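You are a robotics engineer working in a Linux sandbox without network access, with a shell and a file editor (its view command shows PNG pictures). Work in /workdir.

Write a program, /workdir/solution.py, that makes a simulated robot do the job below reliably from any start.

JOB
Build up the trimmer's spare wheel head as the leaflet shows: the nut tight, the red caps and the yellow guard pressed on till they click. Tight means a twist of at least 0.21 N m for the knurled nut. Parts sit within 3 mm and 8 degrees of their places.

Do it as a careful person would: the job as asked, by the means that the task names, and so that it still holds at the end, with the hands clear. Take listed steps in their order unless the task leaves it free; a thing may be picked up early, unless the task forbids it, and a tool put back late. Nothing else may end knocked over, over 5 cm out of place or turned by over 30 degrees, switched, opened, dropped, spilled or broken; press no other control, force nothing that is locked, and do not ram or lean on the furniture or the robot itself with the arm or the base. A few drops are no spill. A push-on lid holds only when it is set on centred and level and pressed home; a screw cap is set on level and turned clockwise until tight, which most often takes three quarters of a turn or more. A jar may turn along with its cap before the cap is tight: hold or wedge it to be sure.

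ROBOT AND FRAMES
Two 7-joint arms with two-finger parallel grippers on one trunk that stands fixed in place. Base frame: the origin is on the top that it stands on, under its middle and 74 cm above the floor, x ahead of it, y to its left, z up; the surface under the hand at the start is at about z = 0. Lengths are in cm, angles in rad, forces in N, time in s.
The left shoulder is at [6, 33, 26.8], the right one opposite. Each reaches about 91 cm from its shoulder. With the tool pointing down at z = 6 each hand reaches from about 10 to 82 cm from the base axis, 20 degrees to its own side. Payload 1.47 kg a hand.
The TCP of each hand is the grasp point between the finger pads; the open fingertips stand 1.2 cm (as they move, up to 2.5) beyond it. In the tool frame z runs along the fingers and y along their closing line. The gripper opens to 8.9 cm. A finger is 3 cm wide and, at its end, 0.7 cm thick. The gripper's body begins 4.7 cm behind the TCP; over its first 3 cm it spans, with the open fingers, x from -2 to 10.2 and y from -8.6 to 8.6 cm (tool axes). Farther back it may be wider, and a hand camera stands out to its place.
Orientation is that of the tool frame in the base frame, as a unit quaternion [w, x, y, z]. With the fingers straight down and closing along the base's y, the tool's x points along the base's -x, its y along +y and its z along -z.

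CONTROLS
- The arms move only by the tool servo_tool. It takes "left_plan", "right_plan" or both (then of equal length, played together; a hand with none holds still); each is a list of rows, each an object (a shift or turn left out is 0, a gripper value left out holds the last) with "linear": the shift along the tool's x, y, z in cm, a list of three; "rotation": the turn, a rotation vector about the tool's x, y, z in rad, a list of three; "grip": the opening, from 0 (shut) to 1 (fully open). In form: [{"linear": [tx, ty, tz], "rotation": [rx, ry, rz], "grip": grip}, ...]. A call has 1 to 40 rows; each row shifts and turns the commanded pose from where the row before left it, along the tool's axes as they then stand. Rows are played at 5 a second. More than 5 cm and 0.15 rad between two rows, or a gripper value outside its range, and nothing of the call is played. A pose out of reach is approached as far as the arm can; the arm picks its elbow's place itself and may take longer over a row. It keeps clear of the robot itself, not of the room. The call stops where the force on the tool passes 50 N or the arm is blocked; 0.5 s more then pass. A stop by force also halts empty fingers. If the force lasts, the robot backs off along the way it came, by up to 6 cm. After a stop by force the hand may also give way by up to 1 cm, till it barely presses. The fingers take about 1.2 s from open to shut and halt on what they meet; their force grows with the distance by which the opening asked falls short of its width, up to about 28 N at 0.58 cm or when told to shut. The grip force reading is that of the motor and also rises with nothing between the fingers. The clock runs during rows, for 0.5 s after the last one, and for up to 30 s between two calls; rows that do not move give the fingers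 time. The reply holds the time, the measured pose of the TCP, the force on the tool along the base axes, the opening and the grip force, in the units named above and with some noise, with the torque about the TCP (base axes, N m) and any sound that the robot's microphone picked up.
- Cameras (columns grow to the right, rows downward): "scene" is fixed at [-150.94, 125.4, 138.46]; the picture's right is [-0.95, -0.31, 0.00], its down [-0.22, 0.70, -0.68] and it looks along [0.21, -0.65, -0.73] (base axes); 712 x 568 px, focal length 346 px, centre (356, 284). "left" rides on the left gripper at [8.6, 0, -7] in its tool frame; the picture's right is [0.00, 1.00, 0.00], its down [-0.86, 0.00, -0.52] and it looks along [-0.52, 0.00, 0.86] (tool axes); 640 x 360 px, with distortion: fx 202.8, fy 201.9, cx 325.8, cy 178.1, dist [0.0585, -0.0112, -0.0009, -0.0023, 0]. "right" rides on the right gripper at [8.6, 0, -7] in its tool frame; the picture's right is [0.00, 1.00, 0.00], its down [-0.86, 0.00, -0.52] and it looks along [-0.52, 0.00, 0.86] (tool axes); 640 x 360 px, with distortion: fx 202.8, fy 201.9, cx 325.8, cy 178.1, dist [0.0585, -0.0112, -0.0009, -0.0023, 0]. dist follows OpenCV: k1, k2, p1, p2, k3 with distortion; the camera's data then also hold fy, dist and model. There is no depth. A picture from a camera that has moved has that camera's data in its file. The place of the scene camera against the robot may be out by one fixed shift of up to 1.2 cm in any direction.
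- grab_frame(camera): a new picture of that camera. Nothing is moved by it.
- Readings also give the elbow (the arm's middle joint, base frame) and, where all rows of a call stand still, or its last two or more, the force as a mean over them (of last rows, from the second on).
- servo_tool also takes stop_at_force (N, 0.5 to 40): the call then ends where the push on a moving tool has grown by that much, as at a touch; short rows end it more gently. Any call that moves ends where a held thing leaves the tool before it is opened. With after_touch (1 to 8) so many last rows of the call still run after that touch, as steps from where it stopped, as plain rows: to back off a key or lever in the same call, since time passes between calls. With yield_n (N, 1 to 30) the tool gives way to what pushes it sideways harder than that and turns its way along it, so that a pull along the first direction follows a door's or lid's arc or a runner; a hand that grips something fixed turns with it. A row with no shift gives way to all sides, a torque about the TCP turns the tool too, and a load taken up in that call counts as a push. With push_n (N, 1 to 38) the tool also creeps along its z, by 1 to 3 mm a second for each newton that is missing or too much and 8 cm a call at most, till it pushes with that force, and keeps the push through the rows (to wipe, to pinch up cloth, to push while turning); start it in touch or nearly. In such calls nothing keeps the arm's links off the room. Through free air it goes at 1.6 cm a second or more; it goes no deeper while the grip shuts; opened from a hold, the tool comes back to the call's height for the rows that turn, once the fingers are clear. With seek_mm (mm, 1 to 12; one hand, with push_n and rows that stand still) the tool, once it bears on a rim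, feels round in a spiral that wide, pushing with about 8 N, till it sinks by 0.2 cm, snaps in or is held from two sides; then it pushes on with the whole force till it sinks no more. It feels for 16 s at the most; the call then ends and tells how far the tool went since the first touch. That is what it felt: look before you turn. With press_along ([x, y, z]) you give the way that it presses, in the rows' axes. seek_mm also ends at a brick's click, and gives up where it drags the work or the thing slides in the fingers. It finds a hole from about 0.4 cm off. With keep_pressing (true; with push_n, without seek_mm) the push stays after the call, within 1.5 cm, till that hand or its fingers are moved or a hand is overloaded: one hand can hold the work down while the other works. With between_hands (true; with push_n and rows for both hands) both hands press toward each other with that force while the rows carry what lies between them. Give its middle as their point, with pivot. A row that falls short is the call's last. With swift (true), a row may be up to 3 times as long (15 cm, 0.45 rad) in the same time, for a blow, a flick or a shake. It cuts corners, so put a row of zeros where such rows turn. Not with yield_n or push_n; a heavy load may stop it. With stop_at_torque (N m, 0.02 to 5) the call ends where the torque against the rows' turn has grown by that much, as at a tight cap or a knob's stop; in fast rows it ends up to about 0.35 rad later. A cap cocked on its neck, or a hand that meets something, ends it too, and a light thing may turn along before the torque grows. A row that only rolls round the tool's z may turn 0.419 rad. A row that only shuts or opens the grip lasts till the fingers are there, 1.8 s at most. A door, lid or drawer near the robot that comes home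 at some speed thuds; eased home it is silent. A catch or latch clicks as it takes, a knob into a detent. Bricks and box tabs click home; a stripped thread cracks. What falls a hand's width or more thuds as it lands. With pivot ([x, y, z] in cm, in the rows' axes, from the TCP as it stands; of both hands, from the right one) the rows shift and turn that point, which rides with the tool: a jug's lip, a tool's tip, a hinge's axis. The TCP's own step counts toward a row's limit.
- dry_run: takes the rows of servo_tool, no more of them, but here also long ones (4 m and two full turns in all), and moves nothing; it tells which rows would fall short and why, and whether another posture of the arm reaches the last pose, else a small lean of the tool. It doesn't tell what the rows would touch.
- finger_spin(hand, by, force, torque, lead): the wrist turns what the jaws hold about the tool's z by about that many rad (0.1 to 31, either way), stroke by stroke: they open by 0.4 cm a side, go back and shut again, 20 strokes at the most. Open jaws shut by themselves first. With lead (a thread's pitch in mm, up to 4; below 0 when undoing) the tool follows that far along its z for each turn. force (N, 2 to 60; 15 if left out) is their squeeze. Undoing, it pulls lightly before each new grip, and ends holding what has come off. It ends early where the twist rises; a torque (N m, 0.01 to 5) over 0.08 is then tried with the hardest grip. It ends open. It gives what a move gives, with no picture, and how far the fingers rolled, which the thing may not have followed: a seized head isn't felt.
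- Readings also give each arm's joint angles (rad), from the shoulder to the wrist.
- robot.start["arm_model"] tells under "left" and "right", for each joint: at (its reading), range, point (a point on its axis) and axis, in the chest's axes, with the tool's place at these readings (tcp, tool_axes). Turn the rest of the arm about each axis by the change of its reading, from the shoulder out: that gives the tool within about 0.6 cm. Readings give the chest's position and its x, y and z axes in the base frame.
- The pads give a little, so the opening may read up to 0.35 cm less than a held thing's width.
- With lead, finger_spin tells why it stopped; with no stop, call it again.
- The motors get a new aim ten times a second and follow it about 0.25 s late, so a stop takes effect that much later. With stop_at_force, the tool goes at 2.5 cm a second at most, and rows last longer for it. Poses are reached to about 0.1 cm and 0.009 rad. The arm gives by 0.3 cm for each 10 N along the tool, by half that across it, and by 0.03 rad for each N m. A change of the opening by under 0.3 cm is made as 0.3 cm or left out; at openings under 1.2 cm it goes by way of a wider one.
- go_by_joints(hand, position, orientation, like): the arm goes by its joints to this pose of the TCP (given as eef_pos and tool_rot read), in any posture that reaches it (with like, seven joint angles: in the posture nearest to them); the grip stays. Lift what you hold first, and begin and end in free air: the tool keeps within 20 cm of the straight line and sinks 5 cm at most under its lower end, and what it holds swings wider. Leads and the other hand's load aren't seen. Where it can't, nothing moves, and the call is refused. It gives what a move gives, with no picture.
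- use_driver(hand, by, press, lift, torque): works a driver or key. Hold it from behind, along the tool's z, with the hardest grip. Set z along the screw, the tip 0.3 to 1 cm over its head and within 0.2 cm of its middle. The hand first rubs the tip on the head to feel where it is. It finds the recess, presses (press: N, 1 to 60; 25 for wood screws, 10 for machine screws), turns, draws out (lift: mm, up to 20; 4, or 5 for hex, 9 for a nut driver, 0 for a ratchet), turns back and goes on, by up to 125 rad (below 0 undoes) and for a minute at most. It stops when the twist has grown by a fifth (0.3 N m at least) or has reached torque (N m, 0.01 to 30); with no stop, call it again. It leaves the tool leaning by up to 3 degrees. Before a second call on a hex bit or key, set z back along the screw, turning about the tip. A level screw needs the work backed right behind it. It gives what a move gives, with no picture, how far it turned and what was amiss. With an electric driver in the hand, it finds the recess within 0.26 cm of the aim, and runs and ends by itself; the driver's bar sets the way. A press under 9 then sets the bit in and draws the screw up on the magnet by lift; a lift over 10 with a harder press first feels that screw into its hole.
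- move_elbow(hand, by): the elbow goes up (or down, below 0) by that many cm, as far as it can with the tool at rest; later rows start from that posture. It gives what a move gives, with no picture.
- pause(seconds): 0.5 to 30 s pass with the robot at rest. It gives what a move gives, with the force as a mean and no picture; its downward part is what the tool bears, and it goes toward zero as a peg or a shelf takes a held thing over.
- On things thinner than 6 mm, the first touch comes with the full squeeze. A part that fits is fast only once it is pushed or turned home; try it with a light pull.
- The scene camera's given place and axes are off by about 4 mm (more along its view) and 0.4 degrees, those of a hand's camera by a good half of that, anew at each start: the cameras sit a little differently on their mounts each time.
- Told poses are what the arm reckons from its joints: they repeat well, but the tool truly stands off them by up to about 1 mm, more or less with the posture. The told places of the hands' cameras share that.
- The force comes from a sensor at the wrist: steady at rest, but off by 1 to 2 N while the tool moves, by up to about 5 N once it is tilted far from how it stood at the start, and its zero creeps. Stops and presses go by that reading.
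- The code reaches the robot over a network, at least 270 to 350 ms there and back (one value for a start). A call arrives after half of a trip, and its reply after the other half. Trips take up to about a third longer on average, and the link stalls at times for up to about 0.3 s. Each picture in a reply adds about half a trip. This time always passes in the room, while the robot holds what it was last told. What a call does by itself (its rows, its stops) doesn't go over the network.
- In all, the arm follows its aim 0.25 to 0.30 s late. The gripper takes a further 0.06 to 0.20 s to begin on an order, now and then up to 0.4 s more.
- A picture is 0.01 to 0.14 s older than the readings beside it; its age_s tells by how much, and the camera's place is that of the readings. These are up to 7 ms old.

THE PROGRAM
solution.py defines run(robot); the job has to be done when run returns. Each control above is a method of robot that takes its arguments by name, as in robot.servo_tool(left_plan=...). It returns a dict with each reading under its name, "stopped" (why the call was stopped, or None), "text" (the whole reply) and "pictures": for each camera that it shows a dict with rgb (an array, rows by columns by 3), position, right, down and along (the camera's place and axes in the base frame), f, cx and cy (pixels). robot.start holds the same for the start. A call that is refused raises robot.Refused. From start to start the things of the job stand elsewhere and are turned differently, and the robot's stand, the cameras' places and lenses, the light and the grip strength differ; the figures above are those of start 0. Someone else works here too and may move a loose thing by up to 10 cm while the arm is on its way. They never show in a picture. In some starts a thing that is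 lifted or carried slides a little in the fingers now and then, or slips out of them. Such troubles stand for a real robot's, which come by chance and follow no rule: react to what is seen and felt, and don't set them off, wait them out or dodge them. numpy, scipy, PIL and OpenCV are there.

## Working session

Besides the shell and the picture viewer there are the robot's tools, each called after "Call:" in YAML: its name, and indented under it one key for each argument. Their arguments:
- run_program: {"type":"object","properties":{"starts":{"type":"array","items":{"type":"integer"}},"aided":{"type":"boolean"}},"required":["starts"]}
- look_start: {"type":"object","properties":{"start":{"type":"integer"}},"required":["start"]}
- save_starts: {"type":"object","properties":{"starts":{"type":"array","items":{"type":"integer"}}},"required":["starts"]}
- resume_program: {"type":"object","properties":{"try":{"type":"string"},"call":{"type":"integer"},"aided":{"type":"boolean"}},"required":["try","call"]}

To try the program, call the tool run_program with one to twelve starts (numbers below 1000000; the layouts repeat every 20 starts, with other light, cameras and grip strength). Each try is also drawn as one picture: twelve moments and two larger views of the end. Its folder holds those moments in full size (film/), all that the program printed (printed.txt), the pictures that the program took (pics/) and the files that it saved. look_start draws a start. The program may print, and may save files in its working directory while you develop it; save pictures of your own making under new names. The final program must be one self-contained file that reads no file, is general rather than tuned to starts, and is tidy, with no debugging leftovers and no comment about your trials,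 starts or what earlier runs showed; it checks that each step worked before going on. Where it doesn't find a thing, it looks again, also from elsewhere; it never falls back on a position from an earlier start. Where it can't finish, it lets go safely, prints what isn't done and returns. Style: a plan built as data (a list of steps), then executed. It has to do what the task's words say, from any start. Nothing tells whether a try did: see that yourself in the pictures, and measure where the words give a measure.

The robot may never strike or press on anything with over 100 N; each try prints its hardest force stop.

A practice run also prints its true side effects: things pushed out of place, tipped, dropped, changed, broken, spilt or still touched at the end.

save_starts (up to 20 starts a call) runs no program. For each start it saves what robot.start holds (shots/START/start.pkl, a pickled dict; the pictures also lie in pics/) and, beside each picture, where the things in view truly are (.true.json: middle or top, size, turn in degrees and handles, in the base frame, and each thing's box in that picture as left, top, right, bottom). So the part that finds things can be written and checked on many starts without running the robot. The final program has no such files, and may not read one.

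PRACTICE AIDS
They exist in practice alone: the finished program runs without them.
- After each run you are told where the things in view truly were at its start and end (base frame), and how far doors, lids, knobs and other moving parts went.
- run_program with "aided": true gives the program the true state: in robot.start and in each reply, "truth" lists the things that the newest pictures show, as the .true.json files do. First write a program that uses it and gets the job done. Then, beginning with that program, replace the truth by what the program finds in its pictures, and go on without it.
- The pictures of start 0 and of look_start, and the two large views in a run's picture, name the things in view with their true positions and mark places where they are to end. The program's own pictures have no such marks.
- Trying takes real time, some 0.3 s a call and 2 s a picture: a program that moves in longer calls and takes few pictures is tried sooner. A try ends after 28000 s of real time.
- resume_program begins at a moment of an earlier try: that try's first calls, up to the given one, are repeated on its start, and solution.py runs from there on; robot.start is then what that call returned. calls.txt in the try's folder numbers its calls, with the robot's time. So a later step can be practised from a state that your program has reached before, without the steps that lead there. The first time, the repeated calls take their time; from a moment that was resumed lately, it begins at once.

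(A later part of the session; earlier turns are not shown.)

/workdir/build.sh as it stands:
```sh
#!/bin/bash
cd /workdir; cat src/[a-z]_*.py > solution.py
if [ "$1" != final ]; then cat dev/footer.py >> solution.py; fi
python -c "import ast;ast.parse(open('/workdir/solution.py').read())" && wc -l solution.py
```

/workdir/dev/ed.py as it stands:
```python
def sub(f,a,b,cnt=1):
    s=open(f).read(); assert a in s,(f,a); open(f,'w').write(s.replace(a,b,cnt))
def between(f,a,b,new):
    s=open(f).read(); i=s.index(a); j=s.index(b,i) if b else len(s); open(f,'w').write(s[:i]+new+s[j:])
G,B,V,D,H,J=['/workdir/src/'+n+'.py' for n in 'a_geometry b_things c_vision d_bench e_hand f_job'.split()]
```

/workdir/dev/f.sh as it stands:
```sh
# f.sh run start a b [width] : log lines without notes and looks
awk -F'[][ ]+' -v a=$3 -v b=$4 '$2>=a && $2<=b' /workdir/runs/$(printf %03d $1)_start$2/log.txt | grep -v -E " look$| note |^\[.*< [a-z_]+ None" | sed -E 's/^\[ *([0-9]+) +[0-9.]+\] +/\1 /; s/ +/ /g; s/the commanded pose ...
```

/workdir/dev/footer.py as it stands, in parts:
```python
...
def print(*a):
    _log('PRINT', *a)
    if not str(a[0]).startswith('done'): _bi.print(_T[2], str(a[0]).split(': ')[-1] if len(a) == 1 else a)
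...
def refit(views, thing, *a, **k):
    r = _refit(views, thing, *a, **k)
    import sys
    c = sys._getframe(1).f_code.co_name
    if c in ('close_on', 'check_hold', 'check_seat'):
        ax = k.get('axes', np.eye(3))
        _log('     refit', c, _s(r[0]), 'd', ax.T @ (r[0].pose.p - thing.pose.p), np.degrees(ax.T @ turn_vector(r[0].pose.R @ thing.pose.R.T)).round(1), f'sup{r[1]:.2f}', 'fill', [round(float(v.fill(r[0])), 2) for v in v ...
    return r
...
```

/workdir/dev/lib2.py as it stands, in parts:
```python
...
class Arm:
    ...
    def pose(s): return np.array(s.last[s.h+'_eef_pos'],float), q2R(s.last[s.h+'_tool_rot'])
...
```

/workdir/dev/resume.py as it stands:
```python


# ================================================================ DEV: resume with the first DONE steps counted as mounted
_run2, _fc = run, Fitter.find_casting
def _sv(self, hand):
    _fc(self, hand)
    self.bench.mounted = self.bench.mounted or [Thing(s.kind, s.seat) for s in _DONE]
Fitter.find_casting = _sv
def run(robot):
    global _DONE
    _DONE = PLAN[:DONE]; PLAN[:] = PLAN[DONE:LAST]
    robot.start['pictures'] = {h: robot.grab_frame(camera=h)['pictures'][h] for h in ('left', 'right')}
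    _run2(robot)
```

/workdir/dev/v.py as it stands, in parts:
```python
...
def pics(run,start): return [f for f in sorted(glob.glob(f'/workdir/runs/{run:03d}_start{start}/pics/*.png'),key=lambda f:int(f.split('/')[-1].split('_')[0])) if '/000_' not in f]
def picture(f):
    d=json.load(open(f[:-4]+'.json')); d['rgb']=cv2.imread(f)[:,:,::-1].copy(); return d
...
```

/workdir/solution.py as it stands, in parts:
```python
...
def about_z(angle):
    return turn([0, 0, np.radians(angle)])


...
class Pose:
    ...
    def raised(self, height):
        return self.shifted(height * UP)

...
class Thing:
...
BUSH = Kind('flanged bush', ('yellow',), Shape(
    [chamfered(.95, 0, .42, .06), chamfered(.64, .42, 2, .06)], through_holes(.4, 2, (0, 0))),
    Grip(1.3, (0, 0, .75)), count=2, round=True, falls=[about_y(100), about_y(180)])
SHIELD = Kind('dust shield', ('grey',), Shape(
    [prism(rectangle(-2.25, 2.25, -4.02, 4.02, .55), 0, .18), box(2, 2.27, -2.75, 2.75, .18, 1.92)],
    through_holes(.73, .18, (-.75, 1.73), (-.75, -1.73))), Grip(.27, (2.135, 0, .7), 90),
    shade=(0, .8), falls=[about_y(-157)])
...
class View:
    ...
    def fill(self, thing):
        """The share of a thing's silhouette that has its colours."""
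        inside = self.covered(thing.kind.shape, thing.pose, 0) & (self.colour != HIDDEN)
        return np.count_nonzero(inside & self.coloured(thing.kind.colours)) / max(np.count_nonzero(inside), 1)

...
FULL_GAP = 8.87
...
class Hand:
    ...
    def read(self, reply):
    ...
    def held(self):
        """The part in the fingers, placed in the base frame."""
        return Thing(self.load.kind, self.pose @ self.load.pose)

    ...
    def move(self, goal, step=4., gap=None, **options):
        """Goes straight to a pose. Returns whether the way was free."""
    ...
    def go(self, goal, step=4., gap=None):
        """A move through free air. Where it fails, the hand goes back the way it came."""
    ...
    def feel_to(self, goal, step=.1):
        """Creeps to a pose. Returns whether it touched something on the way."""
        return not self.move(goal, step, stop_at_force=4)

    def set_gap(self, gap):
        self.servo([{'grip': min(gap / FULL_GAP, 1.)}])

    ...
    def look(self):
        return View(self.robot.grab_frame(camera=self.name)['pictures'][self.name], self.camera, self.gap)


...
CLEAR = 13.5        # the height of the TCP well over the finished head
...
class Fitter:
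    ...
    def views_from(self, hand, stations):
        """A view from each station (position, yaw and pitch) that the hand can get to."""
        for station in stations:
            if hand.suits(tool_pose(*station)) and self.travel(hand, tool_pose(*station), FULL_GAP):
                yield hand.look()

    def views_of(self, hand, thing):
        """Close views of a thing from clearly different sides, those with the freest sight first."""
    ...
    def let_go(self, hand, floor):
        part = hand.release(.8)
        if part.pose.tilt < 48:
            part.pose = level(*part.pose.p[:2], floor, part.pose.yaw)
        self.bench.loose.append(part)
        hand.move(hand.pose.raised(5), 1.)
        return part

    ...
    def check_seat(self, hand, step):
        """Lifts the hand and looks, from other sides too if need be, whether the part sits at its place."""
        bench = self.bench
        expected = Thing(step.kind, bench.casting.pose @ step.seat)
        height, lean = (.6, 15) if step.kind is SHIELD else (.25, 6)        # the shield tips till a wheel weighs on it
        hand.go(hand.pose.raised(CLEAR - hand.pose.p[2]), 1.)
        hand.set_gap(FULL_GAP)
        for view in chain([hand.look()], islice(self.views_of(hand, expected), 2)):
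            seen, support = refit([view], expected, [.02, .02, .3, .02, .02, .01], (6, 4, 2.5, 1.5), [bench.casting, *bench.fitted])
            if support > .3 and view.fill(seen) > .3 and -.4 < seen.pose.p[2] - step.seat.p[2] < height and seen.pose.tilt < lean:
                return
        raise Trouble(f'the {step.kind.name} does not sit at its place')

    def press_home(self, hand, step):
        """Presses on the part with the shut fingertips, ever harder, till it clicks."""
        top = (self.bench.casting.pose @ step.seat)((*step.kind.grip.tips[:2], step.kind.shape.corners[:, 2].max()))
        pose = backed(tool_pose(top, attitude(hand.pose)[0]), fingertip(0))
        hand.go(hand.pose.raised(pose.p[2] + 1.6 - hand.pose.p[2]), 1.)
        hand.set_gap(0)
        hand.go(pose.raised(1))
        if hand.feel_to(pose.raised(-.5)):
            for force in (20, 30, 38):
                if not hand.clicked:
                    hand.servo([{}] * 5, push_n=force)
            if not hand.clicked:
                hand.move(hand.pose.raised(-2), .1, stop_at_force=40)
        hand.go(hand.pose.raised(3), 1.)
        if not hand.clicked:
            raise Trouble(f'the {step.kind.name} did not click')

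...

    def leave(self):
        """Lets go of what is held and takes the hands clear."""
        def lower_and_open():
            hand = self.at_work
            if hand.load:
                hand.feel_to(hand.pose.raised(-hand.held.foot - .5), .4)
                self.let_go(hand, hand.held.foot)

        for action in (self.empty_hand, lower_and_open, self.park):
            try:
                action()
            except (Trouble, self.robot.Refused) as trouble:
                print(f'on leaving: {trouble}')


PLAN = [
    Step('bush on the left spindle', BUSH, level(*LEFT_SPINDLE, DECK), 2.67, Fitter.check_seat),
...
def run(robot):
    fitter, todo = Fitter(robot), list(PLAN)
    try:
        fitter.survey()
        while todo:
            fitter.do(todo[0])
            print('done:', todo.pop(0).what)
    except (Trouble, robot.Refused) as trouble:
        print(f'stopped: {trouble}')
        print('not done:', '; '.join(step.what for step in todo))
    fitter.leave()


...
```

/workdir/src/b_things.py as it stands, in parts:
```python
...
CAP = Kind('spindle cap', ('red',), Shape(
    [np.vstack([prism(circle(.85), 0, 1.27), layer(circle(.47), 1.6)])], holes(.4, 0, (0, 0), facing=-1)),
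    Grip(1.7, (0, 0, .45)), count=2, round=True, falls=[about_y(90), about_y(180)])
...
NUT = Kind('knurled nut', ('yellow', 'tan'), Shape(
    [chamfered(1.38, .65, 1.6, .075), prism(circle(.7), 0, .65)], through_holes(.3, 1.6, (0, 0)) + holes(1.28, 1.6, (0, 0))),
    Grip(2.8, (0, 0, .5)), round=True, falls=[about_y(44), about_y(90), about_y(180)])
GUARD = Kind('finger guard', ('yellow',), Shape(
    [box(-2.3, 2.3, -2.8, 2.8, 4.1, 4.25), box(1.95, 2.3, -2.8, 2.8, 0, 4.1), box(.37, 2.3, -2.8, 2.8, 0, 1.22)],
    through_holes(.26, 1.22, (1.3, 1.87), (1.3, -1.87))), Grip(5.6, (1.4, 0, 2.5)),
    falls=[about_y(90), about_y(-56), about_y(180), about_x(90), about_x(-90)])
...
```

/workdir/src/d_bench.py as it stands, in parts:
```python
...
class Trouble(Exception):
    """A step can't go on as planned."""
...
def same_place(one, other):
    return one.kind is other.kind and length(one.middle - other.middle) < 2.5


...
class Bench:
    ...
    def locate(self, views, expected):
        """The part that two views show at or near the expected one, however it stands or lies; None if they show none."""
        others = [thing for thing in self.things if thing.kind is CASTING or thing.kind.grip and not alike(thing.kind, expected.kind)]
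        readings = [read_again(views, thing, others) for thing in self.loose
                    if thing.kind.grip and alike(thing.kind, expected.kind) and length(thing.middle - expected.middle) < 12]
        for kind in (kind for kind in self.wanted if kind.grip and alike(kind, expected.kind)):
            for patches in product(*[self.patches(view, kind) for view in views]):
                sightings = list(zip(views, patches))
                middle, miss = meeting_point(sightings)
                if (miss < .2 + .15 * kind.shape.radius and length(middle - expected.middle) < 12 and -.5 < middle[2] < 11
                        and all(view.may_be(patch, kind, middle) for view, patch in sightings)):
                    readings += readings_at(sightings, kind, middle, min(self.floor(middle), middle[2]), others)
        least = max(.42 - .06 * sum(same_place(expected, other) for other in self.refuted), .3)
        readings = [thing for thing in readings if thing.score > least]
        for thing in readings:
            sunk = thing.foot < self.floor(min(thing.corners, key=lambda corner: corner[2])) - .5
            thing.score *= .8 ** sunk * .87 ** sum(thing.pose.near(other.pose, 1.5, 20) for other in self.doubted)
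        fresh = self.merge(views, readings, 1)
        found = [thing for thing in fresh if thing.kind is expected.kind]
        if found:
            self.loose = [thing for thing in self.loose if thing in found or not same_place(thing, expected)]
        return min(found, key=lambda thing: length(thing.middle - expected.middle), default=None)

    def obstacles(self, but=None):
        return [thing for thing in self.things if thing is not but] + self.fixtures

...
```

Call:
run_program:
  starts: [130,131,132,133,134,135,136,137,138,139,141,147]

```text
start 130: the program ran to its end; ended at 827 s after 401 calls; force stops 0; side effects: none; picture: runs/026_start130/film.png
truly, at the start (base frame, cm): flanged bush middle [29.9, -33.2, 1.9], turned -101.0 degrees; dust shield middle [32.9, 28.0, 2.6], turned -86.0 degrees; spare pinch wheel middle [27.5, -24.6, 1.5], turned 165.0 degrees; edge guide middle [22.3, 28.0, 1.7], turned -123.0 degrees; knurled nut middle [26.1, -29.9, 1.7], turned -139.0 degrees; finger guard middle [31.7, 36.7, 3.1], turned -90.0 degrees; wheel head leaflet middle [53.0, 1.4, 13.3], turned -86.0 degrees; head casting middle [28.0, 2.0, 3.7], turned -90.0 degrees; wheel board middle [25.3, -25.6, 0.5], turned -101.0 degrees; guard board middle [27.0, 30.5, 0.8], turned -90.0 degrees
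truly, at the end (base frame, cm): dust shield middle [28.8, 1.8, 6.0], turned -89.0 degrees; finger guard middle [31.2, 2.0, 6.8], turned -90.0 degrees; guard board middle [27.0, 30.5, 0.8], turned -90.0 degrees; wheel board middle [25.3, -25.6, 0.5], turned -101.0 degrees
end at call 401 time 827.2 cpu 53

start 131: the program ran to its end; ended at 749 s after 364 calls; force stops 0; side effects: none; picture: runs/026_start131/film.png
truly, at the start (base frame, cm): flanged bush middle [34.2, 14.1, 1.0], turned 26.0 degrees; flanged bush middle [28.4, -28.3, 1.9], turned 90.0 degrees; dust shield middle [31.5, 26.8, 2.6], turned -93.0 degrees; spare feed wheel middle [22.5, -32.5, 1.5], turned -90.0 degrees; spare pinch wheel middle [33.3, -25.8, 1.5], turned -178.0 degrees; edge guide middle [24.4, 33.4, 1.7], turned 18.0 degrees; finger guard middle [30.6, 37.3, 3.1], turned 85.0 degrees; wheel board middle [27.0, -26.5, 0.5], turned -90.0 degrees; wheel head leaflet middle [53.0, 4.2, 13.3], turned -84.0 degrees; head casting middle [28.0, 2.0, 3.7], turned -90.0 degrees; guard board middle [26.0, 31.7, 0.8], turned -93.0 degrees
truly, at the end (base frame, cm): dust shield middle [28.7, 1.8, 6.0], turned -90.0 degrees; spare feed wheel middle [27.9, 3.5, 5.9], turned 165.0 degrees; spare pinch wheel middle [28.0, 0.0, 5.9], turned -122.0 degrees; edge guide middle [23.3, 1.5, 5.4], turned -90.0 degrees; spindle cap middle [28.0, 3.5, 7.4], turned -90.0 degrees; spindle cap middle [28.0, 0.0, 7.4], turned -170.0 degrees; knurled nut middle [22.2, 1.4, 7.0], turned 102.0 degrees; finger guard middle [31.2, 2.0, 6.8], turned -90.0 degrees; guard board middle [26.0, 31.7, 0.8], turned -93.0 degrees; wheel board middle [27.0, -26.5, 0.5], turned -90.0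 degrees
end at call 364 time 748.6 cpu 41

start 132: the program ran to its end; ended at 739 s after 338 calls; force stops 0; side effects: none; picture: runs/026_start132/film.png
truly, at the start (base frame, cm): flanged bush middle [24.4, 21.9, 1.9], turned 135.0 degrees; flanged bush middle [36.5, -25.0, 1.9], turned -13.0 degrees; dust shield middle [37.7, 23.6, 2.6], turned -95.0 degrees; spare feed wheel middle [29.6, -32.5, 1.5], turned 157.0 degrees; spare pinch wheel middle [31.4, -22.8, 1.5], turned 75.0 degrees; edge guide middle [26.4, 27.6, 1.7], turned -95.0 degrees; spindle cap middle [31.3, -26.9, 1.7], turned 50.0 degrees; spindle cap middle [32.2, 24.5, 1.7], turned -44.0 degrees; knurled nut middle [26.0, -22.4, 1.7], turned 103.0 degrees; finger guard middle [32.8, 33.6, 3.1], turned 54.0 degrees; wheel head leaflet middle [58.0, 1.7, 13.3], turned -94.0 degrees; head casting middle [33.0, 2.0, 3.7], turned -90.0 degrees; guard board middle [32.3, 28.6, 0.8], turned -95.0 degrees; wheel board middle [31.1, -25.8, 0.5], turned -101.0 degrees
truly, at the end (base frame, cm): dust shield middle [33.7, 1.8, 6.0], turned -91.0 degrees; spare feed wheel middle [33.0, 3.5, 5.9], turned 80.0 degrees; spare pinch wheel middle [32.9, 0.1, 5.9], turned 166.0 degrees; edge guide middle [28.3, 1.5, 5.4], turned -90.0 degrees; spindle cap middle [33.0, 0.0, 7.4], turned 61.0 degrees; spindle cap middle [33.0, 3.4, 7.4], turned -43.0 degrees; knurled nut middle [27.2, 1.4, 7.0], turned -57.0 degrees; finger guard middle [36.2, 2.0, 6.8], turned -90.0 degrees; guard board middle [32.3, 28.6, 0.8], turned -95.0 degrees; wheel board middle [31.1, -25.8, 0.5], turned -101.0 degrees
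end at call 338 time 739.3 cpu 40

start 133: the program ran to its end; ended at 707 s after 338 calls; force stops 0; side effects: none; picture: runs/026_start133/film.png
truly, at the start (base frame, cm): flanged bush middle [33.4, 9.8, 1.0], turned 147.0 degrees; flanged bush middle [30.3, -37.1, 1.9], turned -64.0 degrees; dust shield middle [32.7, 21.0, 2.6], turned -90.0 degrees; spare feed wheel middle [22.0, -37.1, 1.5], turned 49.0 degrees; spare pinch wheel middle [31.0, -25.6, 1.5], turned -72.0 degrees; edge guide middle [23.3, 20.6, 1.7], turned -60.0 degrees; spindle cap middle [21.7, -28.7, 1.7], turned -140.0 degrees; spindle cap middle [20.5, 31.5, 1.7], turned -90.0 degrees; knurled nut middle [32.4, -30.9, 1.7], turned -86.0 degrees; finger guard middle [28.7, 31.1, 3.1], turned 123.0 degrees; wheel head leaflet middle [52.7, -8.4, 13.3], turned -90.0 degrees; wheel board middle [27.6, -33.0, 0.5], turned -72.0 degrees; head casting middle [28.0, -3.0, 3.7], turned -90.0 degrees
truly, at the end (base frame, cm): dust shield middle [28.8, -3.2, 6.0], turned -91.0 degrees; spare feed wheel middle [28.0, -1.6, 5.9], turned 148.0 degrees; spare pinch wheel middle [27.9, -5.0, 5.9], turned -151.0 degrees; edge guide middle [23.4, -3.5, 5.4], turned -90.0 degrees; spindle cap middle [28.0, -5.0, 7.4], turned -110.0 degrees; spindle cap middle [28.0, -1.5, 7.4], turned -176.0 degrees; knurled nut middle [22.2, -3.6, 7.0], turned -96.0 degrees; finger guard middle [31.2, -3.0, 6.8], turned -90.0 degrees; wheel board middle [27.6, -33.0, 0.5], turned -72.0 degrees; guard board middle [27.0, 25.5, 0.8], turned -90.0 degrees
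end at call 338 time 706.4 cpu 41

start 134: the program ran to its end; ended at 882 s after 424 calls; force stops 0; side effects: none; picture: runs/026_start134/film.png
truly, at the start (base frame, cm): flanged bush middle [38.6, -36.7, 1.9], turned -85.0 degrees; dust shield middle [34.5, 21.3, 2.4], turned 5.0 degrees; spare feed wheel middle [31.0, -37.7, 1.5], turned -32.0 degrees; spare pinch wheel middle [36.2, -25.6, 1.5], turned -159.0 degrees; edge guide middle [25.3, 20.3, 1.7], turned -85.0 degrees; spindle cap middle [27.3, -32.4, 1.7], turned 49.0 degrees; spindle cap middle [28.1, 25.9, 1.7], turned 20.0 degrees; knurled nut middle [26.4, -25.4, 1.7], turned 171.0 degrees; finger guard middle [35.8, 27.8, 3.1], turned 88.0 degrees; head casting middle [33.0, -3.0, 3.7], turned -90.0 degrees; wheel head leaflet middle [58.3, -4.4, 13.3], turned -89.0 degrees; guard board middle [31.0, 22.3, 0.8], turned -85.0 degrees; wheel board middle [32.1, -30.7, 0.5], turned -85.0 degrees
truly, at the end (base frame, cm): dust shield middle [33.7, -3.2, 6.0], turned -90.0 degrees; knurled nut middle [27.2, -3.6, 7.0], turned 149.0 degrees; finger guard middle [36.2, -3.0, 6.8], turned -90.0 degrees; wheel board middle [32.1, -30.7, 0.5], turned -85.0 degrees; guard board middle [31.0, 22.3, 0.8], turned -85.0 degrees
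123 no knurled nut was where it had been seen
380 the finger guard slid in the fingers
end at call 424 time 882.3 cpu 86

start 135: the program ran to its end; ended at 796 s after 376 calls; force stops 0; side effects: none; picture: runs/026_start135/film.png
truly, at the start (base frame, cm): flanged bush middle [45.9, 9.5, 1.0], turned 13.0 degrees; flanged bush middle [26.0, -28.8, 1.9], turned -45.0 degrees; dust shield middle [37.8, 24.2, 2.4], turned 13.0 degrees; spare feed wheel middle [33.6, -37.1, 1.5], turned -174.0 degrees; spare pinch wheel middle [38.8, -28.3, 1.5], turned -117.0 degrees; edge guide middle [29.4, 24.4, 1.7], turned 67.0 degrees; spindle cap middle [35.9, -31.9, 1.7], turned 24.0 degrees; spindle cap middle [31.2, 31.4, 1.7], turned 65.0 degrees; knurled nut middle [31.7, -26.6, 1.7], turned 11.0 degrees; finger guard middle [37.2, 31.5, 3.1], turned -83.0 degrees; wheel head leaflet middle [58.3, -4.8, 13.3], turned -90.0 degrees; head casting middle [33.0, -3.0, 3.7], turned -90.0 degrees; wheel board middle [31.2, -31.2, 0.5], turned -117.0 degrees; guard board middle [33.3, 24.7, 0.8], turned -83.0 degrees
truly, at the end (base frame, cm): dust shield middle [33.8, -3.2, 6.0], turned -90.0 degrees; edge guide middle [28.4, -3.6, 5.4], turned -90.0 degrees; knurled nut middle [27.2, -3.6, 7.0], turned -6.0 degrees; finger guard middle [36.2, -3.0, 6.8], turned -90.0 degrees; wheel board middle [31.2, -31.2, 0.5], turned -117.0 degrees; guard board middle [33.3, 24.7, 0.8], turned -83.0 degrees
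end at call 376 time 795.7 cpu 63

start 136: the program ran to its end; ended at 829 s after 378 calls; force stops 0; side effects: none; picture: runs/026_start136/film.png
truly, at the start (base frame, cm): flanged bush middle [31.5, 14.3, 0.8], turned 12.0 degrees; flanged bush middle [29.8, -26.2, 1.9], turned 125.0 degrees; dust shield middle [32.1, 23.6, 2.6], turned -93.0 degrees; spare feed wheel middle [26.6, -32.9, 1.5], turned -83.0 degrees; spare pinch wheel middle [33.1, -20.9, 1.5], turned 92.0 degrees; edge guide middle [20.7, 27.2, 1.7], turned -93.0 degrees; spindle cap middle [23.1, -20.3, 1.7], turned -83.0 degrees; spindle cap middle [25.5, 30.9, 1.7], turned -139.0 degrees; knurled nut middle [28.0, -21.0, 1.7], turned -179.0 degrees; finger guard middle [31.6, 34.3, 3.1], turned -93.0 degrees; head casting middle [28.0, 2.0, 3.7], turned -90.0 degrees; wheel head leaflet middle [54.2, -2.4, 13.3], turned -89.0 degrees; guard board middle [26.6, 28.4, 0.8], turned -93.0 degrees; wheel board middle [30.4, -26.4, 0.5], turned -83.0 degrees
truly, at the end (base frame, cm): dust shield middle [28.7, 1.9, 6.0], turned -90.0 degrees; spare feed wheel middle [28.0, 3.5, 5.9], turned 99.0 degrees; spare pinch wheel middle [27.9, 0.0, 5.9], turned 147.0 degrees; edge guide middle [23.3, 1.4, 5.4], turned -90.0 degrees; spindle cap middle [28.0, 0.0, 7.4], turned -39.0 degrees; spindle cap middle [28.0, 3.5, 7.4], turned 99.0 degrees; knurled nut middle [22.2, 1.4, 7.0], turned 172.0 degrees; finger guard middle [31.2, 2.0, 6.8], turned -90.0 degrees; guard board middle [26.6, 28.4, 0.8], turned -93.0 degrees; wheel board middle [30.4, -26.4, 0.5], turned -83.0 degrees
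281 the edge guide was not between the fingers
end at call 378 time 829.1 cpu 52

start 137: the program ran to its end; ended at 718 s after 334 calls; force stops 0; side effects: none; picture: runs/026_start137/film.png
truly, at the start (base frame, cm): flanged bush middle [18.1, 15.9, 1.0], turned 175.0 degrees; flanged bush middle [38.5, -20.9, 1.9], turned 78.0 degrees; dust shield middle [37.7, 31.0, 2.6], turned -90.0 degrees; spare feed wheel middle [38.5, -27.6, 1.5], turned 179.0 degrees; spare pinch wheel middle [25.8, -19.6, 1.5], turned 45.0 degrees; edge guide middle [26.1, 34.1, 1.7], turned -90.0 degrees; spindle cap middle [25.5, -14.5, 1.7], turned -90.0 degrees; spindle cap middle [32.2, 31.4, 1.7], turned -153.0 degrees; knurled nut middle [32.3, -26.1, 1.7], turned -14.0 degrees; finger guard middle [33.1, 39.9, 3.1], turned -89.0 degrees; head casting middle [33.0, 7.0, 3.7], turned -90.0 degrees; wheel head leaflet middle [58.4, 3.5, 13.3], turned -93.0 degrees; wheel board middle [32.0, -21.5, 0.5], turned -90.0 degrees; guard board middle [32.0, 35.6, 0.8], turned -90.0 degrees
truly, at the end (base frame, cm): dust shield middle [33.8, 6.7, 6.0], turned -90.0 degrees; spare feed wheel middle [33.0, 8.4, 5.9], turned 75.0 degrees; spare pinch wheel middle [33.0, 5.0, 5.9], turned 76.0 degrees; edge guide middle [28.3, 6.5, 5.4], turned -90.0 degrees; spindle cap middle [33.0, 5.0, 7.4], turned -119.0 degrees; spindle cap middle [33.0, 8.5, 7.4], turned -139.0 degrees; knurled nut middle [27.2, 6.4, 7.0], turned -17.0 degrees; finger guard middle [36.2, 7.0, 6.8], turned -90.0 degrees; guard board middle [32.0, 35.6, 0.8], turned -90.0 degrees; wheel board middle [32.0, -21.5, 0.5], turned -90.0 degrees
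end at call 334 time 718.3 cpu 38

start 138: the program ran to its end; ended at 971 s after 462 calls; force stops 0; side effects: none; picture: runs/026_start138/film.png
truly, at the start (base frame, cm): flanged bush middle [40.8, 34.2, 0.8], turned 58.0 degrees; flanged bush middle [22.9, -33.1, 1.9], turned -96.0 degrees; dust shield middle [33.0, 24.4, 2.6], turned -87.0 degrees; spare feed wheel middle [20.3, -25.9, 1.5], turned 173.0 degrees; spare pinch wheel middle [32.5, -20.5, 1.5], turned -90.0 degrees; edge guide middle [25.3, 28.4, 1.7], turned -148.0 degrees; spindle cap middle [26.2, -27.3, 1.7], turned 154.0 degrees; knurled nut middle [33.6, -26.3, 1.7], turned 84.0 degrees; finger guard middle [31.5, 35.1, 3.1], turned -87.0 degrees; wheel head leaflet middle [53.4, 4.4, 13.3], turned -88.0 degrees; guard board middle [27.1, 28.7, 0.8], turned -87.0 degrees; head casting middle [28.0, 2.0, 3.7], turned -90.0 degrees; wheel board middle [27.0, -26.5, 0.5], turned -90.0 degrees
truly, at the end (base frame, cm): dust shield middle [28.7, 1.8, 6.0], turned -90.0 degrees; edge guide middle [23.4, 1.5, 5.4], turned -90.0 degrees; knurled nut middle [22.2, 1.4, 7.0], turned 82.0 degrees; finger guard middle [31.2, 2.0, 6.8], turned -90.0 degrees; guard board middle [27.1, 28.7, 0.8], turned -87.0 degrees; wheel board middle [27.0, -26.5, 0.5], turned -90.0 degrees
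334 the spindle cap was not between the fingers
end at call 462 time 971.1 cpu 74

start 139: the program ran to its end; ended at 873 s after 433 calls; force stops 0; side effects: none; picture: runs/026_start139/film.png
truly, at the start (base frame, cm): flanged bush middle [25.2, -26.5, 1.9], turned -83.0 degrees; dust shield middle [37.9, 30.4, 2.6], turned 125.0 degrees; spare feed wheel middle [37.7, -25.4, 1.5], turned 10.0 degrees; spare pinch wheel middle [32.5, -19.0, 1.5], turned -78.0 degrees; edge guide middle [25.2, 34.4, 1.7], turned 35.0 degrees; spindle cap middle [25.8, -16.1, 1.7], turned -99.0 degrees; spindle cap middle [30.8, 33.6, 1.7], turned -77.0 degrees; knurled nut middle [37.3, -19.2, 1.7], turned 8.0 degrees; finger guard middle [33.8, 42.0, 3.1], turned -117.0 degrees; wheel head leaflet middle [57.4, 10.6, 13.3], turned -91.0 degrees; wheel board middle [31.2, -24.0, 0.5], turned -99.0 degrees; head casting middle [33.0, 7.0, 3.7], turned -90.0 degrees; guard board middle [32.0, 35.9, 0.8], turned -100.0 degrees
truly, at the end (base frame, cm): dust shield middle [33.7, 6.8, 6.0], turned -90.0 degrees; finger guard middle [36.2, 7.0, 6.8], turned -90.0 degrees; guard board middle [32.0, 35.9, 0.8], turned -100.0 degrees; wheel board middle [31.2, -24.0, 0.5], turned -99.0 degrees
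308 the knurled nut slipped out of the fingers
331 the knurled nut slipped out of the fingers
end at call 433 time 872.8 cpu 51

start 141: the program ran to its end; ended at 768 s after 374 calls; force stops 0; side effects: none; picture: runs/026_start141/film.png
truly, at the start (base frame, cm): flanged bush middle [35.3, -38.2, 1.9], turned -92.0 degrees; dust shield middle [25.8, 18.7, 1.9], turned -86.0 degrees; spare feed wheel middle [34.6, -32.7, 1.5], turned -112.0 degrees; spare pinch wheel middle [29.4, -26.5, 1.5], turned -82.0 degrees; edge guide middle [30.1, 31.9, 1.7], turned 89.0 degrees; spindle cap middle [27.5, -37.2, 1.7], turned -172.0 degrees; spindle cap middle [32.8, 22.1, 1.7], turned 10.0 degrees; knurled nut middle [26.1, -31.8, 1.7], turned 72.0 degrees; finger guard middle [36.5, 29.7, 3.1], turned 95.0 degrees; wheel head leaflet middle [56.9, 1.7, 13.3], turned -95.0 degrees; head casting middle [33.0, -3.0, 3.7], turned -90.0 degrees; guard board middle [32.0, 25.5, 0.8], turned -90.0 degrees; wheel board middle [29.6, -31.4, 0.5], turned -92.0 degrees
truly, at the end (base frame, cm): dust shield middle [33.7, -3.1, 6.0], turned -90.0 degrees; spare feed wheel middle [33.0, -1.5, 5.9], turned 175.0 degrees; spare pinch wheel middle [32.9, -5.0, 5.9], turned 109.0 degrees; edge guide middle [28.4, -3.6, 5.4], turned -90.0 degrees; spindle cap middle [33.0, -5.0, 7.4], turned -128.0 degrees; spindle cap middle [33.0, -1.5, 7.4], turned 24.0 degrees; knurled nut middle [27.2, -3.6, 7.0], turned 120.0 degrees; finger guard middle [36.2, -3.0, 6.8], turned -90.0 degrees; wheel board middle [29.6, -31.4, 0.5], turned -92.0 degrees; guard board middle [32.0, 25.5, 0.8], turned -90.0 degrees
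81 the flanged bush was not between the fingers
end at call 374 time 768.0 cpu 52

start 147: the program ran to its end; ended at 682 s after 322 calls; force stops 0; side effects: none; picture: runs/026_start147/film.png
truly, at the start (base frame, cm): flanged bush middle [33.6, -18.9, 1.9], turned -109.0 degrees; dust shield middle [37.8, 31.0, 2.6], turned -90.0 degrees; spare feed wheel middle [29.8, -26.4, 1.5], turned 163.0 degrees; spare pinch wheel middle [28.5, -20.6, 1.5], turned -55.0 degrees; edge guide middle [25.9, 41.5, 1.7], turned 0.0 degrees; spindle cap middle [38.5, -19.8, 1.7], turned 107.0 degrees; spindle cap middle [31.7, 33.5, 1.7], turned -120.0 degrees; knurled nut middle [37.9, -26.2, 1.7], turned -3.0 degrees; finger guard middle [36.7, 41.7, 3.1], turned -90.0 degrees; wheel head leaflet middle [59.6, 8.1, 13.3], turned -89.0 degrees; head casting middle [33.0, 7.0, 3.7], turned -90.0 degrees; guard board middle [32.0, 35.5, 0.8], turned -90.0 degrees; wheel board middle [33.5, -24.6, 0.5], turned -105.0 degrees
truly, at the end (base frame, cm): dust shield middle [33.8, 6.7, 6.0], turned -90.0 degrees; knurled nut middle [27.2, 6.4, 7.0], turned -28.0 degrees; finger guard middle [36.2, 7.0, 6.8], turned -90.0 degrees; guard board middle [32.0, 35.5, 0.8], turned -90.0 degrees; wheel board middle [33.5, -24.6, 0.5], turned -105.0 degrees
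end at call 322 time 682.0 cpu 38
```

```bash
cd /workdir && bash dev/f.sh 26 134 108 135 200 | grep -v servo; echo; bash dev/f.sh 26 134 365 385 220; ls runs/026_start130/film | tail -4; python -c "
import cv2;print(cv2.imread('/workdir/runs/026_start130/film.png').shape)"
```

```text
114 < inspect [<dust shield [34.603 21.049 1.514] y94.7 t11.4 s0.64> [v111 v114]] cpu5.3 
114 > make_room [<dust shield [34.923 20.977 0.961] y95.5 t12.0 s0.67>]
114 > inspect [left <knurled nut [38.558 17.755 2.091] y170.9 t44.0 s0.41>]
123 PRINT dust shield over the bushes, lip at the back: no knurled nut was where it had been seen
123 > empty_hand []
124 > inspect [left <dust shield [34.454 21.177 1.496] y95.6 t12.7 s0.67>]
130 < inspect [<dust shield [34.414 21.163 1.461] y94.9 t12.5 s0.66> [v127 v130]] cpu6.1 
130 > inspect [right <dust shield [34.454 21.177 1.496] y95.6 t12.7 s0.67>]

365 l servo 4 T([34.04 40.02 10.05] y72.0 l[ 0.3 -0.1]) F [-0.2, -0.7, 0.9] gap 8.9 j [ 0.5 -0.5 -0.8 -1.7] 
368 l servo 10 T([34.18 39.98 10.16] y144.1 l[0.1 0.1]) F [-0.3, -0.7, 1.0] gap 8.9 j [ 0.3 -0.5 -0.6 -0.6] 
369 < inspect [<finger guard [34.077 40.065 0.002] y-166.1 t0.3 s0.73> [v366 v369]] cpu4.4 
371 l servo 7 T([32.79 39.75 9.66] y-165.9 l[-0.1 -0.2]) F [-0.4, -0.6, 0.6] gap 7.2 j [ 0.1 -0.5 -0.4 0.2] 
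371 > close_on [left <finger guard [34.077 40.065 0.002] y-166.1 t0.3 s0.73> G(T([32.74 39.74 4.69] y-166.1 l[ 0.1 -0.3]) gap7.2 sd0True c1.5) [v366 v369]]
372 l servo 1 T([32.73 39.74 7.74] y-166.1 l[ 0.2 -0. ]) F [-0.4, -0.7, 0.7] gap 7.2 j [ 0.1 -0.4 -0.4 0.2] 
373 l servo 8 {'stop_at_force': 4} T([32.78 39.72 4.69] y-166.2 l[-0. -0.3]) F [-0.3, -0.7, 1.0] gap 7.2 j [ 0.1 -0.3 -0.4 0.2] 
374 refit close_on <finger guard [34.072 40.018 -0.015] y-165.9 t0.3 s0.73> d [-0.005 -0.047 -0.018] [-0. 0. 0.2] sup0.71 fill [1.0]
374 refit close_on <finger guard [34.09 40.044 0.008] y-166.1 t0.2 s0.73> d [ 0.013 -0.021 0.006] [ 0.1 -0.1 0. ] sup0.59 fill [0.99, 0.99, 0.99]
375 l servo 1 T([32.77 39.72 4.7 ] y-166.2 l[-0. -0.3]) F [0.0, -0.5, 1.5] gap 5.6 j [ 0.1 -0.3 -0.4 0.2] 
376 l servo 3 T([32.73 39.74 6.23] y-166.2 l[-0. -0.3]) F [-0.2, -0.5, 0.6] gap 5.6 j [ 0.1 -0.3 -0.4 0.2] 
376 > set_on [left yellow guard pressed on t]
378 l servo 26 T([37.5 -3.03 14.4 ] y0.1 l[ 0.1 -0.5]) F [0.0, -0.6, 0.8] gap 5.6 j [ 1. 0.1 -0.2 -2.3] 
379 l servo 2 T([37.61 -2.86 12.83] y0.2 l[0. 0.3]) F [-0.5, -0.6, 0.7] gap 5.6 j [ 1. 0.2 -0.2 -2.3] 
379 > check_hold [left]
380 refit check_hold <finger guard [35.761 -2.828 8.091] y-0.4 t0.5 s1.00> d [0.434 0.039 0.066] [ 0.5 -0.4 0.7] sup0.55 fill [0.97]
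380 PRINT yellow guard pressed on the rear pins: the finger guard slid in the fingers
380 > empty_hand []
381 l servo 1 T([37.63 -2.96 13.51] y0.2 l[-0.1 0.3]) F [-0.4, -0.7, 0.7] gap 5.6 j [ 1. 0.2 -0.2 -2.3] 
381 > set_down [left]
383 l servo 1 T([37.62 -2.92 15.46] y0.2 l[0. 0.3]) F [-0.6, -0.7, 0.4] gap 5.6 j [ 1. 0.1 -0.2 -2.3] 
384 l servo 10 T([29.87 18.29 15.53] y10.3 l[0. 0.1]) F [-0.4, -0.5, 0.7] gap 5.6 j [ 0.9 -0.6 -0.3 -2.2] 
385 l servo 3 T([29.82 18.3 9.6 ] y10.7 l[0.1 0.1]) F [-0.5, -0.3, 0.4] gap 5.6 j [ 0.9 -0.5 -0.4 -2.2] 
08_417s.png
09_529s.png
10_765s.png
11_827s.png
(1000, 1280, 3)
```

View /workdir/runs/026_start139/film.png

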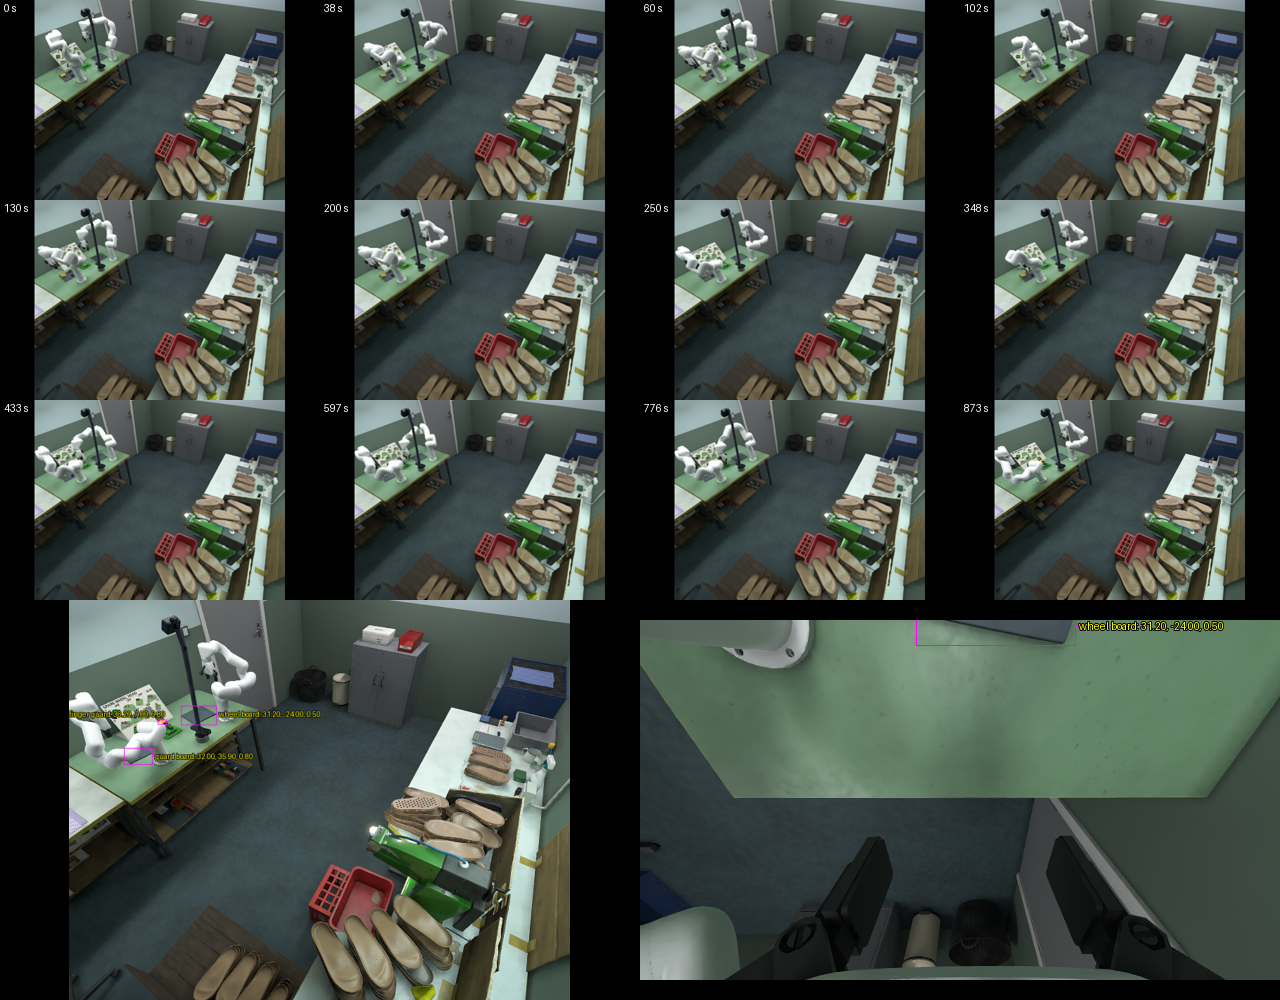

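```bash
cd /workdir && python - <<'E'
exec(open('/workdir/dev/ed.py').read())
sub(D,'''        least = max(.42 - .06 * sum(same_place(expected, other) for other in self.refuted), .3)
        readings = [thing for thing in readings if thing.score > least]
''','''        missing = not any(thing.kind is expected.kind and thing.score > .5 for thing in self.loose)
        least = max(.42 - .06 * missing * sum(same_place(expected, other) for other in self.refuted), .3)
        readings = [thing for thing in readings if thing.score > least]
''')
sub(D,'''    def obstacles(self, but=None):''','''    def shows_seated(self, view, part):
        """Tells whether a view shows a part sitting at its place on the casting."""
        others = [self.casting] + [other for other in self.fitted if not same_place(other, part)]
        seen, support = refit([view], part, [.02, .02, .3, .02, .02, .01], (6, 4, 2.5, 1.5), others)
        height, lean = (.6, 15) if part.kind is SHIELD else (.25, 6)        # the shield tips till a wheel weighs on it
        return support > .3 and view.fill(seen) > .3 and -.4 < seen.pose.p[2] - part.pose.p[2] < height and seen.pose.tilt < lean

    def obstacles(self, but=None):''')
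between(J,"        bench = self.bench\n        expected = Thing(step.kind, bench.casting.pose @ step.seat)","    def press_home",'''        part = Thing(step.kind, self.bench.casting.pose @ step.seat)
        hand.go(hand.pose.raised(CLEAR - hand.pose.p[2]), 1.)
        hand.set_gap(FULL_GAP)
        if not any(self.bench.shows_seated(view, part) for view in chain([hand.look()], islice(self.views_of(hand, part), 2))):
            raise Trouble(f'the {step.kind.name} does not sit at its place')

''')
between(J,"    def leave(self):","PLAN = [",'''    def look_over(self):
        """Checks that the parts still in sight on the finished head have all stayed at their places."""
        bench, hand = self.bench, self.at_work
        unseen = [part for part in bench.fitted if part.kind not in (BUSH, SHIELD)]
        stations = [(bench.casting.pose((0, 0, CLEAR + 1)) - about_z(yaw) @ (2, 0, 0), yaw) for yaw in np.array([0, 45, -45]) * hand.side]
        for view in self.views_from(hand, stations):
            unseen = [part for part in unseen if not bench.shows_seated(view, part)]
            if not unseen:
                return
        raise Trouble('not seen at its place in the end: ' + ', '.join(part.kind.name for part in unseen))

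    def leave(self):
        """Lets go of what is held and takes the hand well clear."""
        hand = self.at_work

        def lower_and_open():
            if hand.load:
                hand.feel_to(hand.pose.raised(-hand.held.foot - .5), .4)
                self.let_go(hand, hand.held.foot)

        for action in (self.empty_hand, lower_and_open, lambda: hand.move(hand.pose.raised(26 - hand.pose.p[2]))):
            try:
                action()
            except (Trouble, self.robot.Refused) as trouble:
                print(f'on leaving: {trouble}')


''')
sub(J,'''            print('done:', todo.pop(0).what)
''','''            print('done:', todo.pop(0).what)
        fitter.look_over()
        print('done: the finished head looked over')
''')
sub(J,"""'; '.join(step.what for step in todo))""","""'; '.join(step.what for step in todo) or 'the last look at the finished head')""")
E
sed -i "s/if c in ('close_on', 'check_hold', 'check_seat'):/c = {'shows_seated': 'check_seat'}.get(c, c)\n    if c in ('close_on', 'check_hold', 'check_seat'):/" dev/footer.py
./build.sh && grep -n "same_place(one" -A2 src/d_bench.py; tail -5 runs/026_start139/calls.txt; grep -n "done: yellow" runs/026_start1{39,30}/log.txt;  cat dev/resume.py >> solution.py && echo "DONE, LAST = 10, 10" >> solution.py
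```

```text
1765 solution.py
29:def same_place(one, other):
30-    return one.kind is other.kind and length(one.middle - other.middle) < 2.5
31-
429 866.7 s servo_tool
430 867.8 s servo_tool
431 868.9 s servo_tool
432 869.3 s dry_run
433 872.8 s servo_tool
runs/026_start139/log.txt:602:[430  867.8] PRINT done: yellow guard pressed on the rear pins
runs/026_start130/log.txt:548:[398  821.2] PRINT done: yellow guard pressed on the rear pins
```

Call:
resume_program:
  try: "026_start139"
  call: 433

```text
start 139: the program ran to its end; ended at 948 s after 53 calls; force stops 0; side effects: none; picture: runs/027_start139/film.png
truly, at the start (base frame, cm): flanged bush middle [25.2, -26.5, 1.9], turned -83.0 degrees; dust shield middle [37.9, 30.4, 2.6], turned 125.0 degrees; spare feed wheel middle [37.7, -25.4, 1.5], turned 10.0 degrees; spare pinch wheel middle [32.5, -19.0, 1.5], turned -78.0 degrees; edge guide middle [25.2, 34.4, 1.7], turned 35.0 degrees; spindle cap middle [25.8, -16.1, 1.7], turned -99.0 degrees; spindle cap middle [30.8, 33.6, 1.7], turned -77.0 degrees; knurled nut middle [37.3, -19.2, 1.7], turned 8.0 degrees; finger guard middle [33.8, 42.0, 3.1], turned -117.0 degrees; wheel head leaflet middle [57.4, 10.6, 13.3], turned -91.0 degrees; wheel board middle [31.2, -24.0, 0.5], turned -99.0 degrees; head casting middle [33.0, 7.0, 3.7], turned -90.0 degrees; guard board middle [32.0, 35.9, 0.8], turned -100.0 degrees
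truly, at the end (base frame, cm): dust shield middle [33.7, 6.8, 6.0], turned -90.0 degrees; spare feed wheel middle [33.0, 8.5, 5.9], turned -78.0 degrees; spare pinch wheel middle [33.0, 5.1, 5.9], turned -28.0 degrees; edge guide middle [28.4, 6.4, 5.4], turned -90.0 degrees; spindle cap middle [33.0, 5.0, 7.4], turned -128.0 degrees; spindle cap middle [33.0, 8.5, 7.4], turned -106.0 degrees; knurled nut middle [27.2, 6.4, 7.0], turned -88.0 degrees; finger guard middle [36.2, 7.0, 6.8], turned -90.0 degrees; head casting middle [33.0, 7.0, 3.7], turned -90.0 degrees; guard board middle [32.0, 35.9, 0.8], turned -100.0 degrees; wheel head leaflet middle [57.4, 10.6, 13.3], turned -91.0 degrees; wheel board middle [31.2, -24.0, 0.5], turned -99.0 degrees
end at call 51 time 947.4 cpu 5
```

```bash
cd /workdir && tail -16 runs/027_start139/log.txt | cut -c1-200; cat > /tmp/t.py <<'E'
exec(open('/workdir/dev/v.py').read())
f=pics(27,139)[-1]; im=picture(f)['rgb'][::-1,::-1]; cv2.imwrite('/tmp/a.png',cv2.resize(im[60:330,170:470],None,fx=2,fy=2,interpolation=cv2.INTER_CUBIC)[:,:,::-1])
E
python /tmp/t.py
```

```text
[ 46  940.8]    look
[ 46  940.8]      refit check_seat <feed wheel [32.952  8.463  5.356] y0.1 t1.7 s1.00> d [-0.008  0.007  0.106] [-0.2 -1.6 -0. ] sup0.61 fill [0.42]
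[ 46  940.8]      refit check_seat <pinch wheel [32.964  4.999  5.269] y0.1 t0.3 s1.00> d [-0.003 -0.003  0.019] [ 0.3 -0.2  0. ] sup0.38 fill [0.23]
[ 46  940.8]      refit check_seat <spindle cap [32.962  8.453  6.757] y0.1 t0.6 s1.00> d [ 0.001 -0.003  0.157] [ 0.4 -0.5 -0. ] sup0.60 fill [1.0]
[ 46  940.8]      refit check_seat <spindle cap [32.968  5.009  6.747] y0.1 t0.7 s1.00> d [0.001 0.007 0.147] [-0.4 -0.6 -0. ] sup0.58 fill [1.0]
[ 46  940.8]      refit check_seat <edge guide [28.307  6.411  4.761] y0.3 t1.2 s1.00> d [ 0.003 -0.012  0.161] [ 0.8 -0.9  0.2] sup0.78 fill [0.38]
[ 46  940.8]      refit check_seat <knurled nut [27.148  6.421  6.241] y0.1 t1.2 s1.00> d [-0.007 -0.     0.041] [-0.1 -1.2  0. ] sup0.58 fill [0.89]
[ 46  940.8]      refit check_seat <finger guard [36.132  7.009  4.697] y-0.2 t0.7 s1.00> d [-0.002  0.001  0.097] [-0.  -0.7 -0.3] sup0.64 fill [0.92]
[ 48  944.1]    r servo 7  T([31.52  8.43 14.64] y-45.0 l[ 0.1 -0.2]) F [-0.5, -0.2, -0.3] gap 8.88 j [ 3.  -1.4 -1.3 -0.5] 
[ 49  944.1]    look
[ 49  944.1]      refit check_seat <pinch wheel [32.958  4.998  5.054] y0.1 t0.8 s1.00> d [-0.009 -0.004 -0.196] [ 0.1 -0.8 -0. ] sup0.41 fill [0.36]
[ 49  944.1] PRINT done: the finished head looked over
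[ 49  944.1] > empty_hand []
[ 50  945.7]    r servo 1  T([31.56  8.39 14.61] y-44.9 l[ 0.1 -0.2]) F [-0.4, -0.2, -0.7] gap 8.88 j [ 3.  -1.4 -1.3 -0.5] 
[ 50  945.7] < empty_hand None cpu0.0 
[ 51  947.4]    r servo 3  T([31.5   8.37 26.06] y-44.9 l[ 0.3 -0.2]) F [-0.4, -0.3, -0.7] gap 8.88 j [ 3.  -1.3 -1.2 -0.6] 
```

View /tmp/a.png

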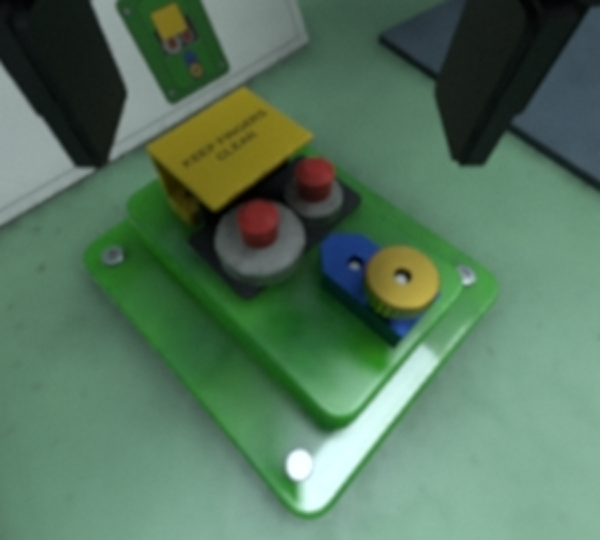

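```bash
cd /workdir && python - <<'E'
exec(open('/workdir/dev/ed.py').read())
sub(J,"Checks that the parts still in sight on the finished head have all stayed at their places.","Checks that the outer parts, which hold all the others, have stayed at their places.")
sub(J,"if part.kind not in (BUSH, SHIELD)]","if part.kind in (CAP, NUT, GUARD)]")
E
./build.sh
```

```text
1765 solution.py
```

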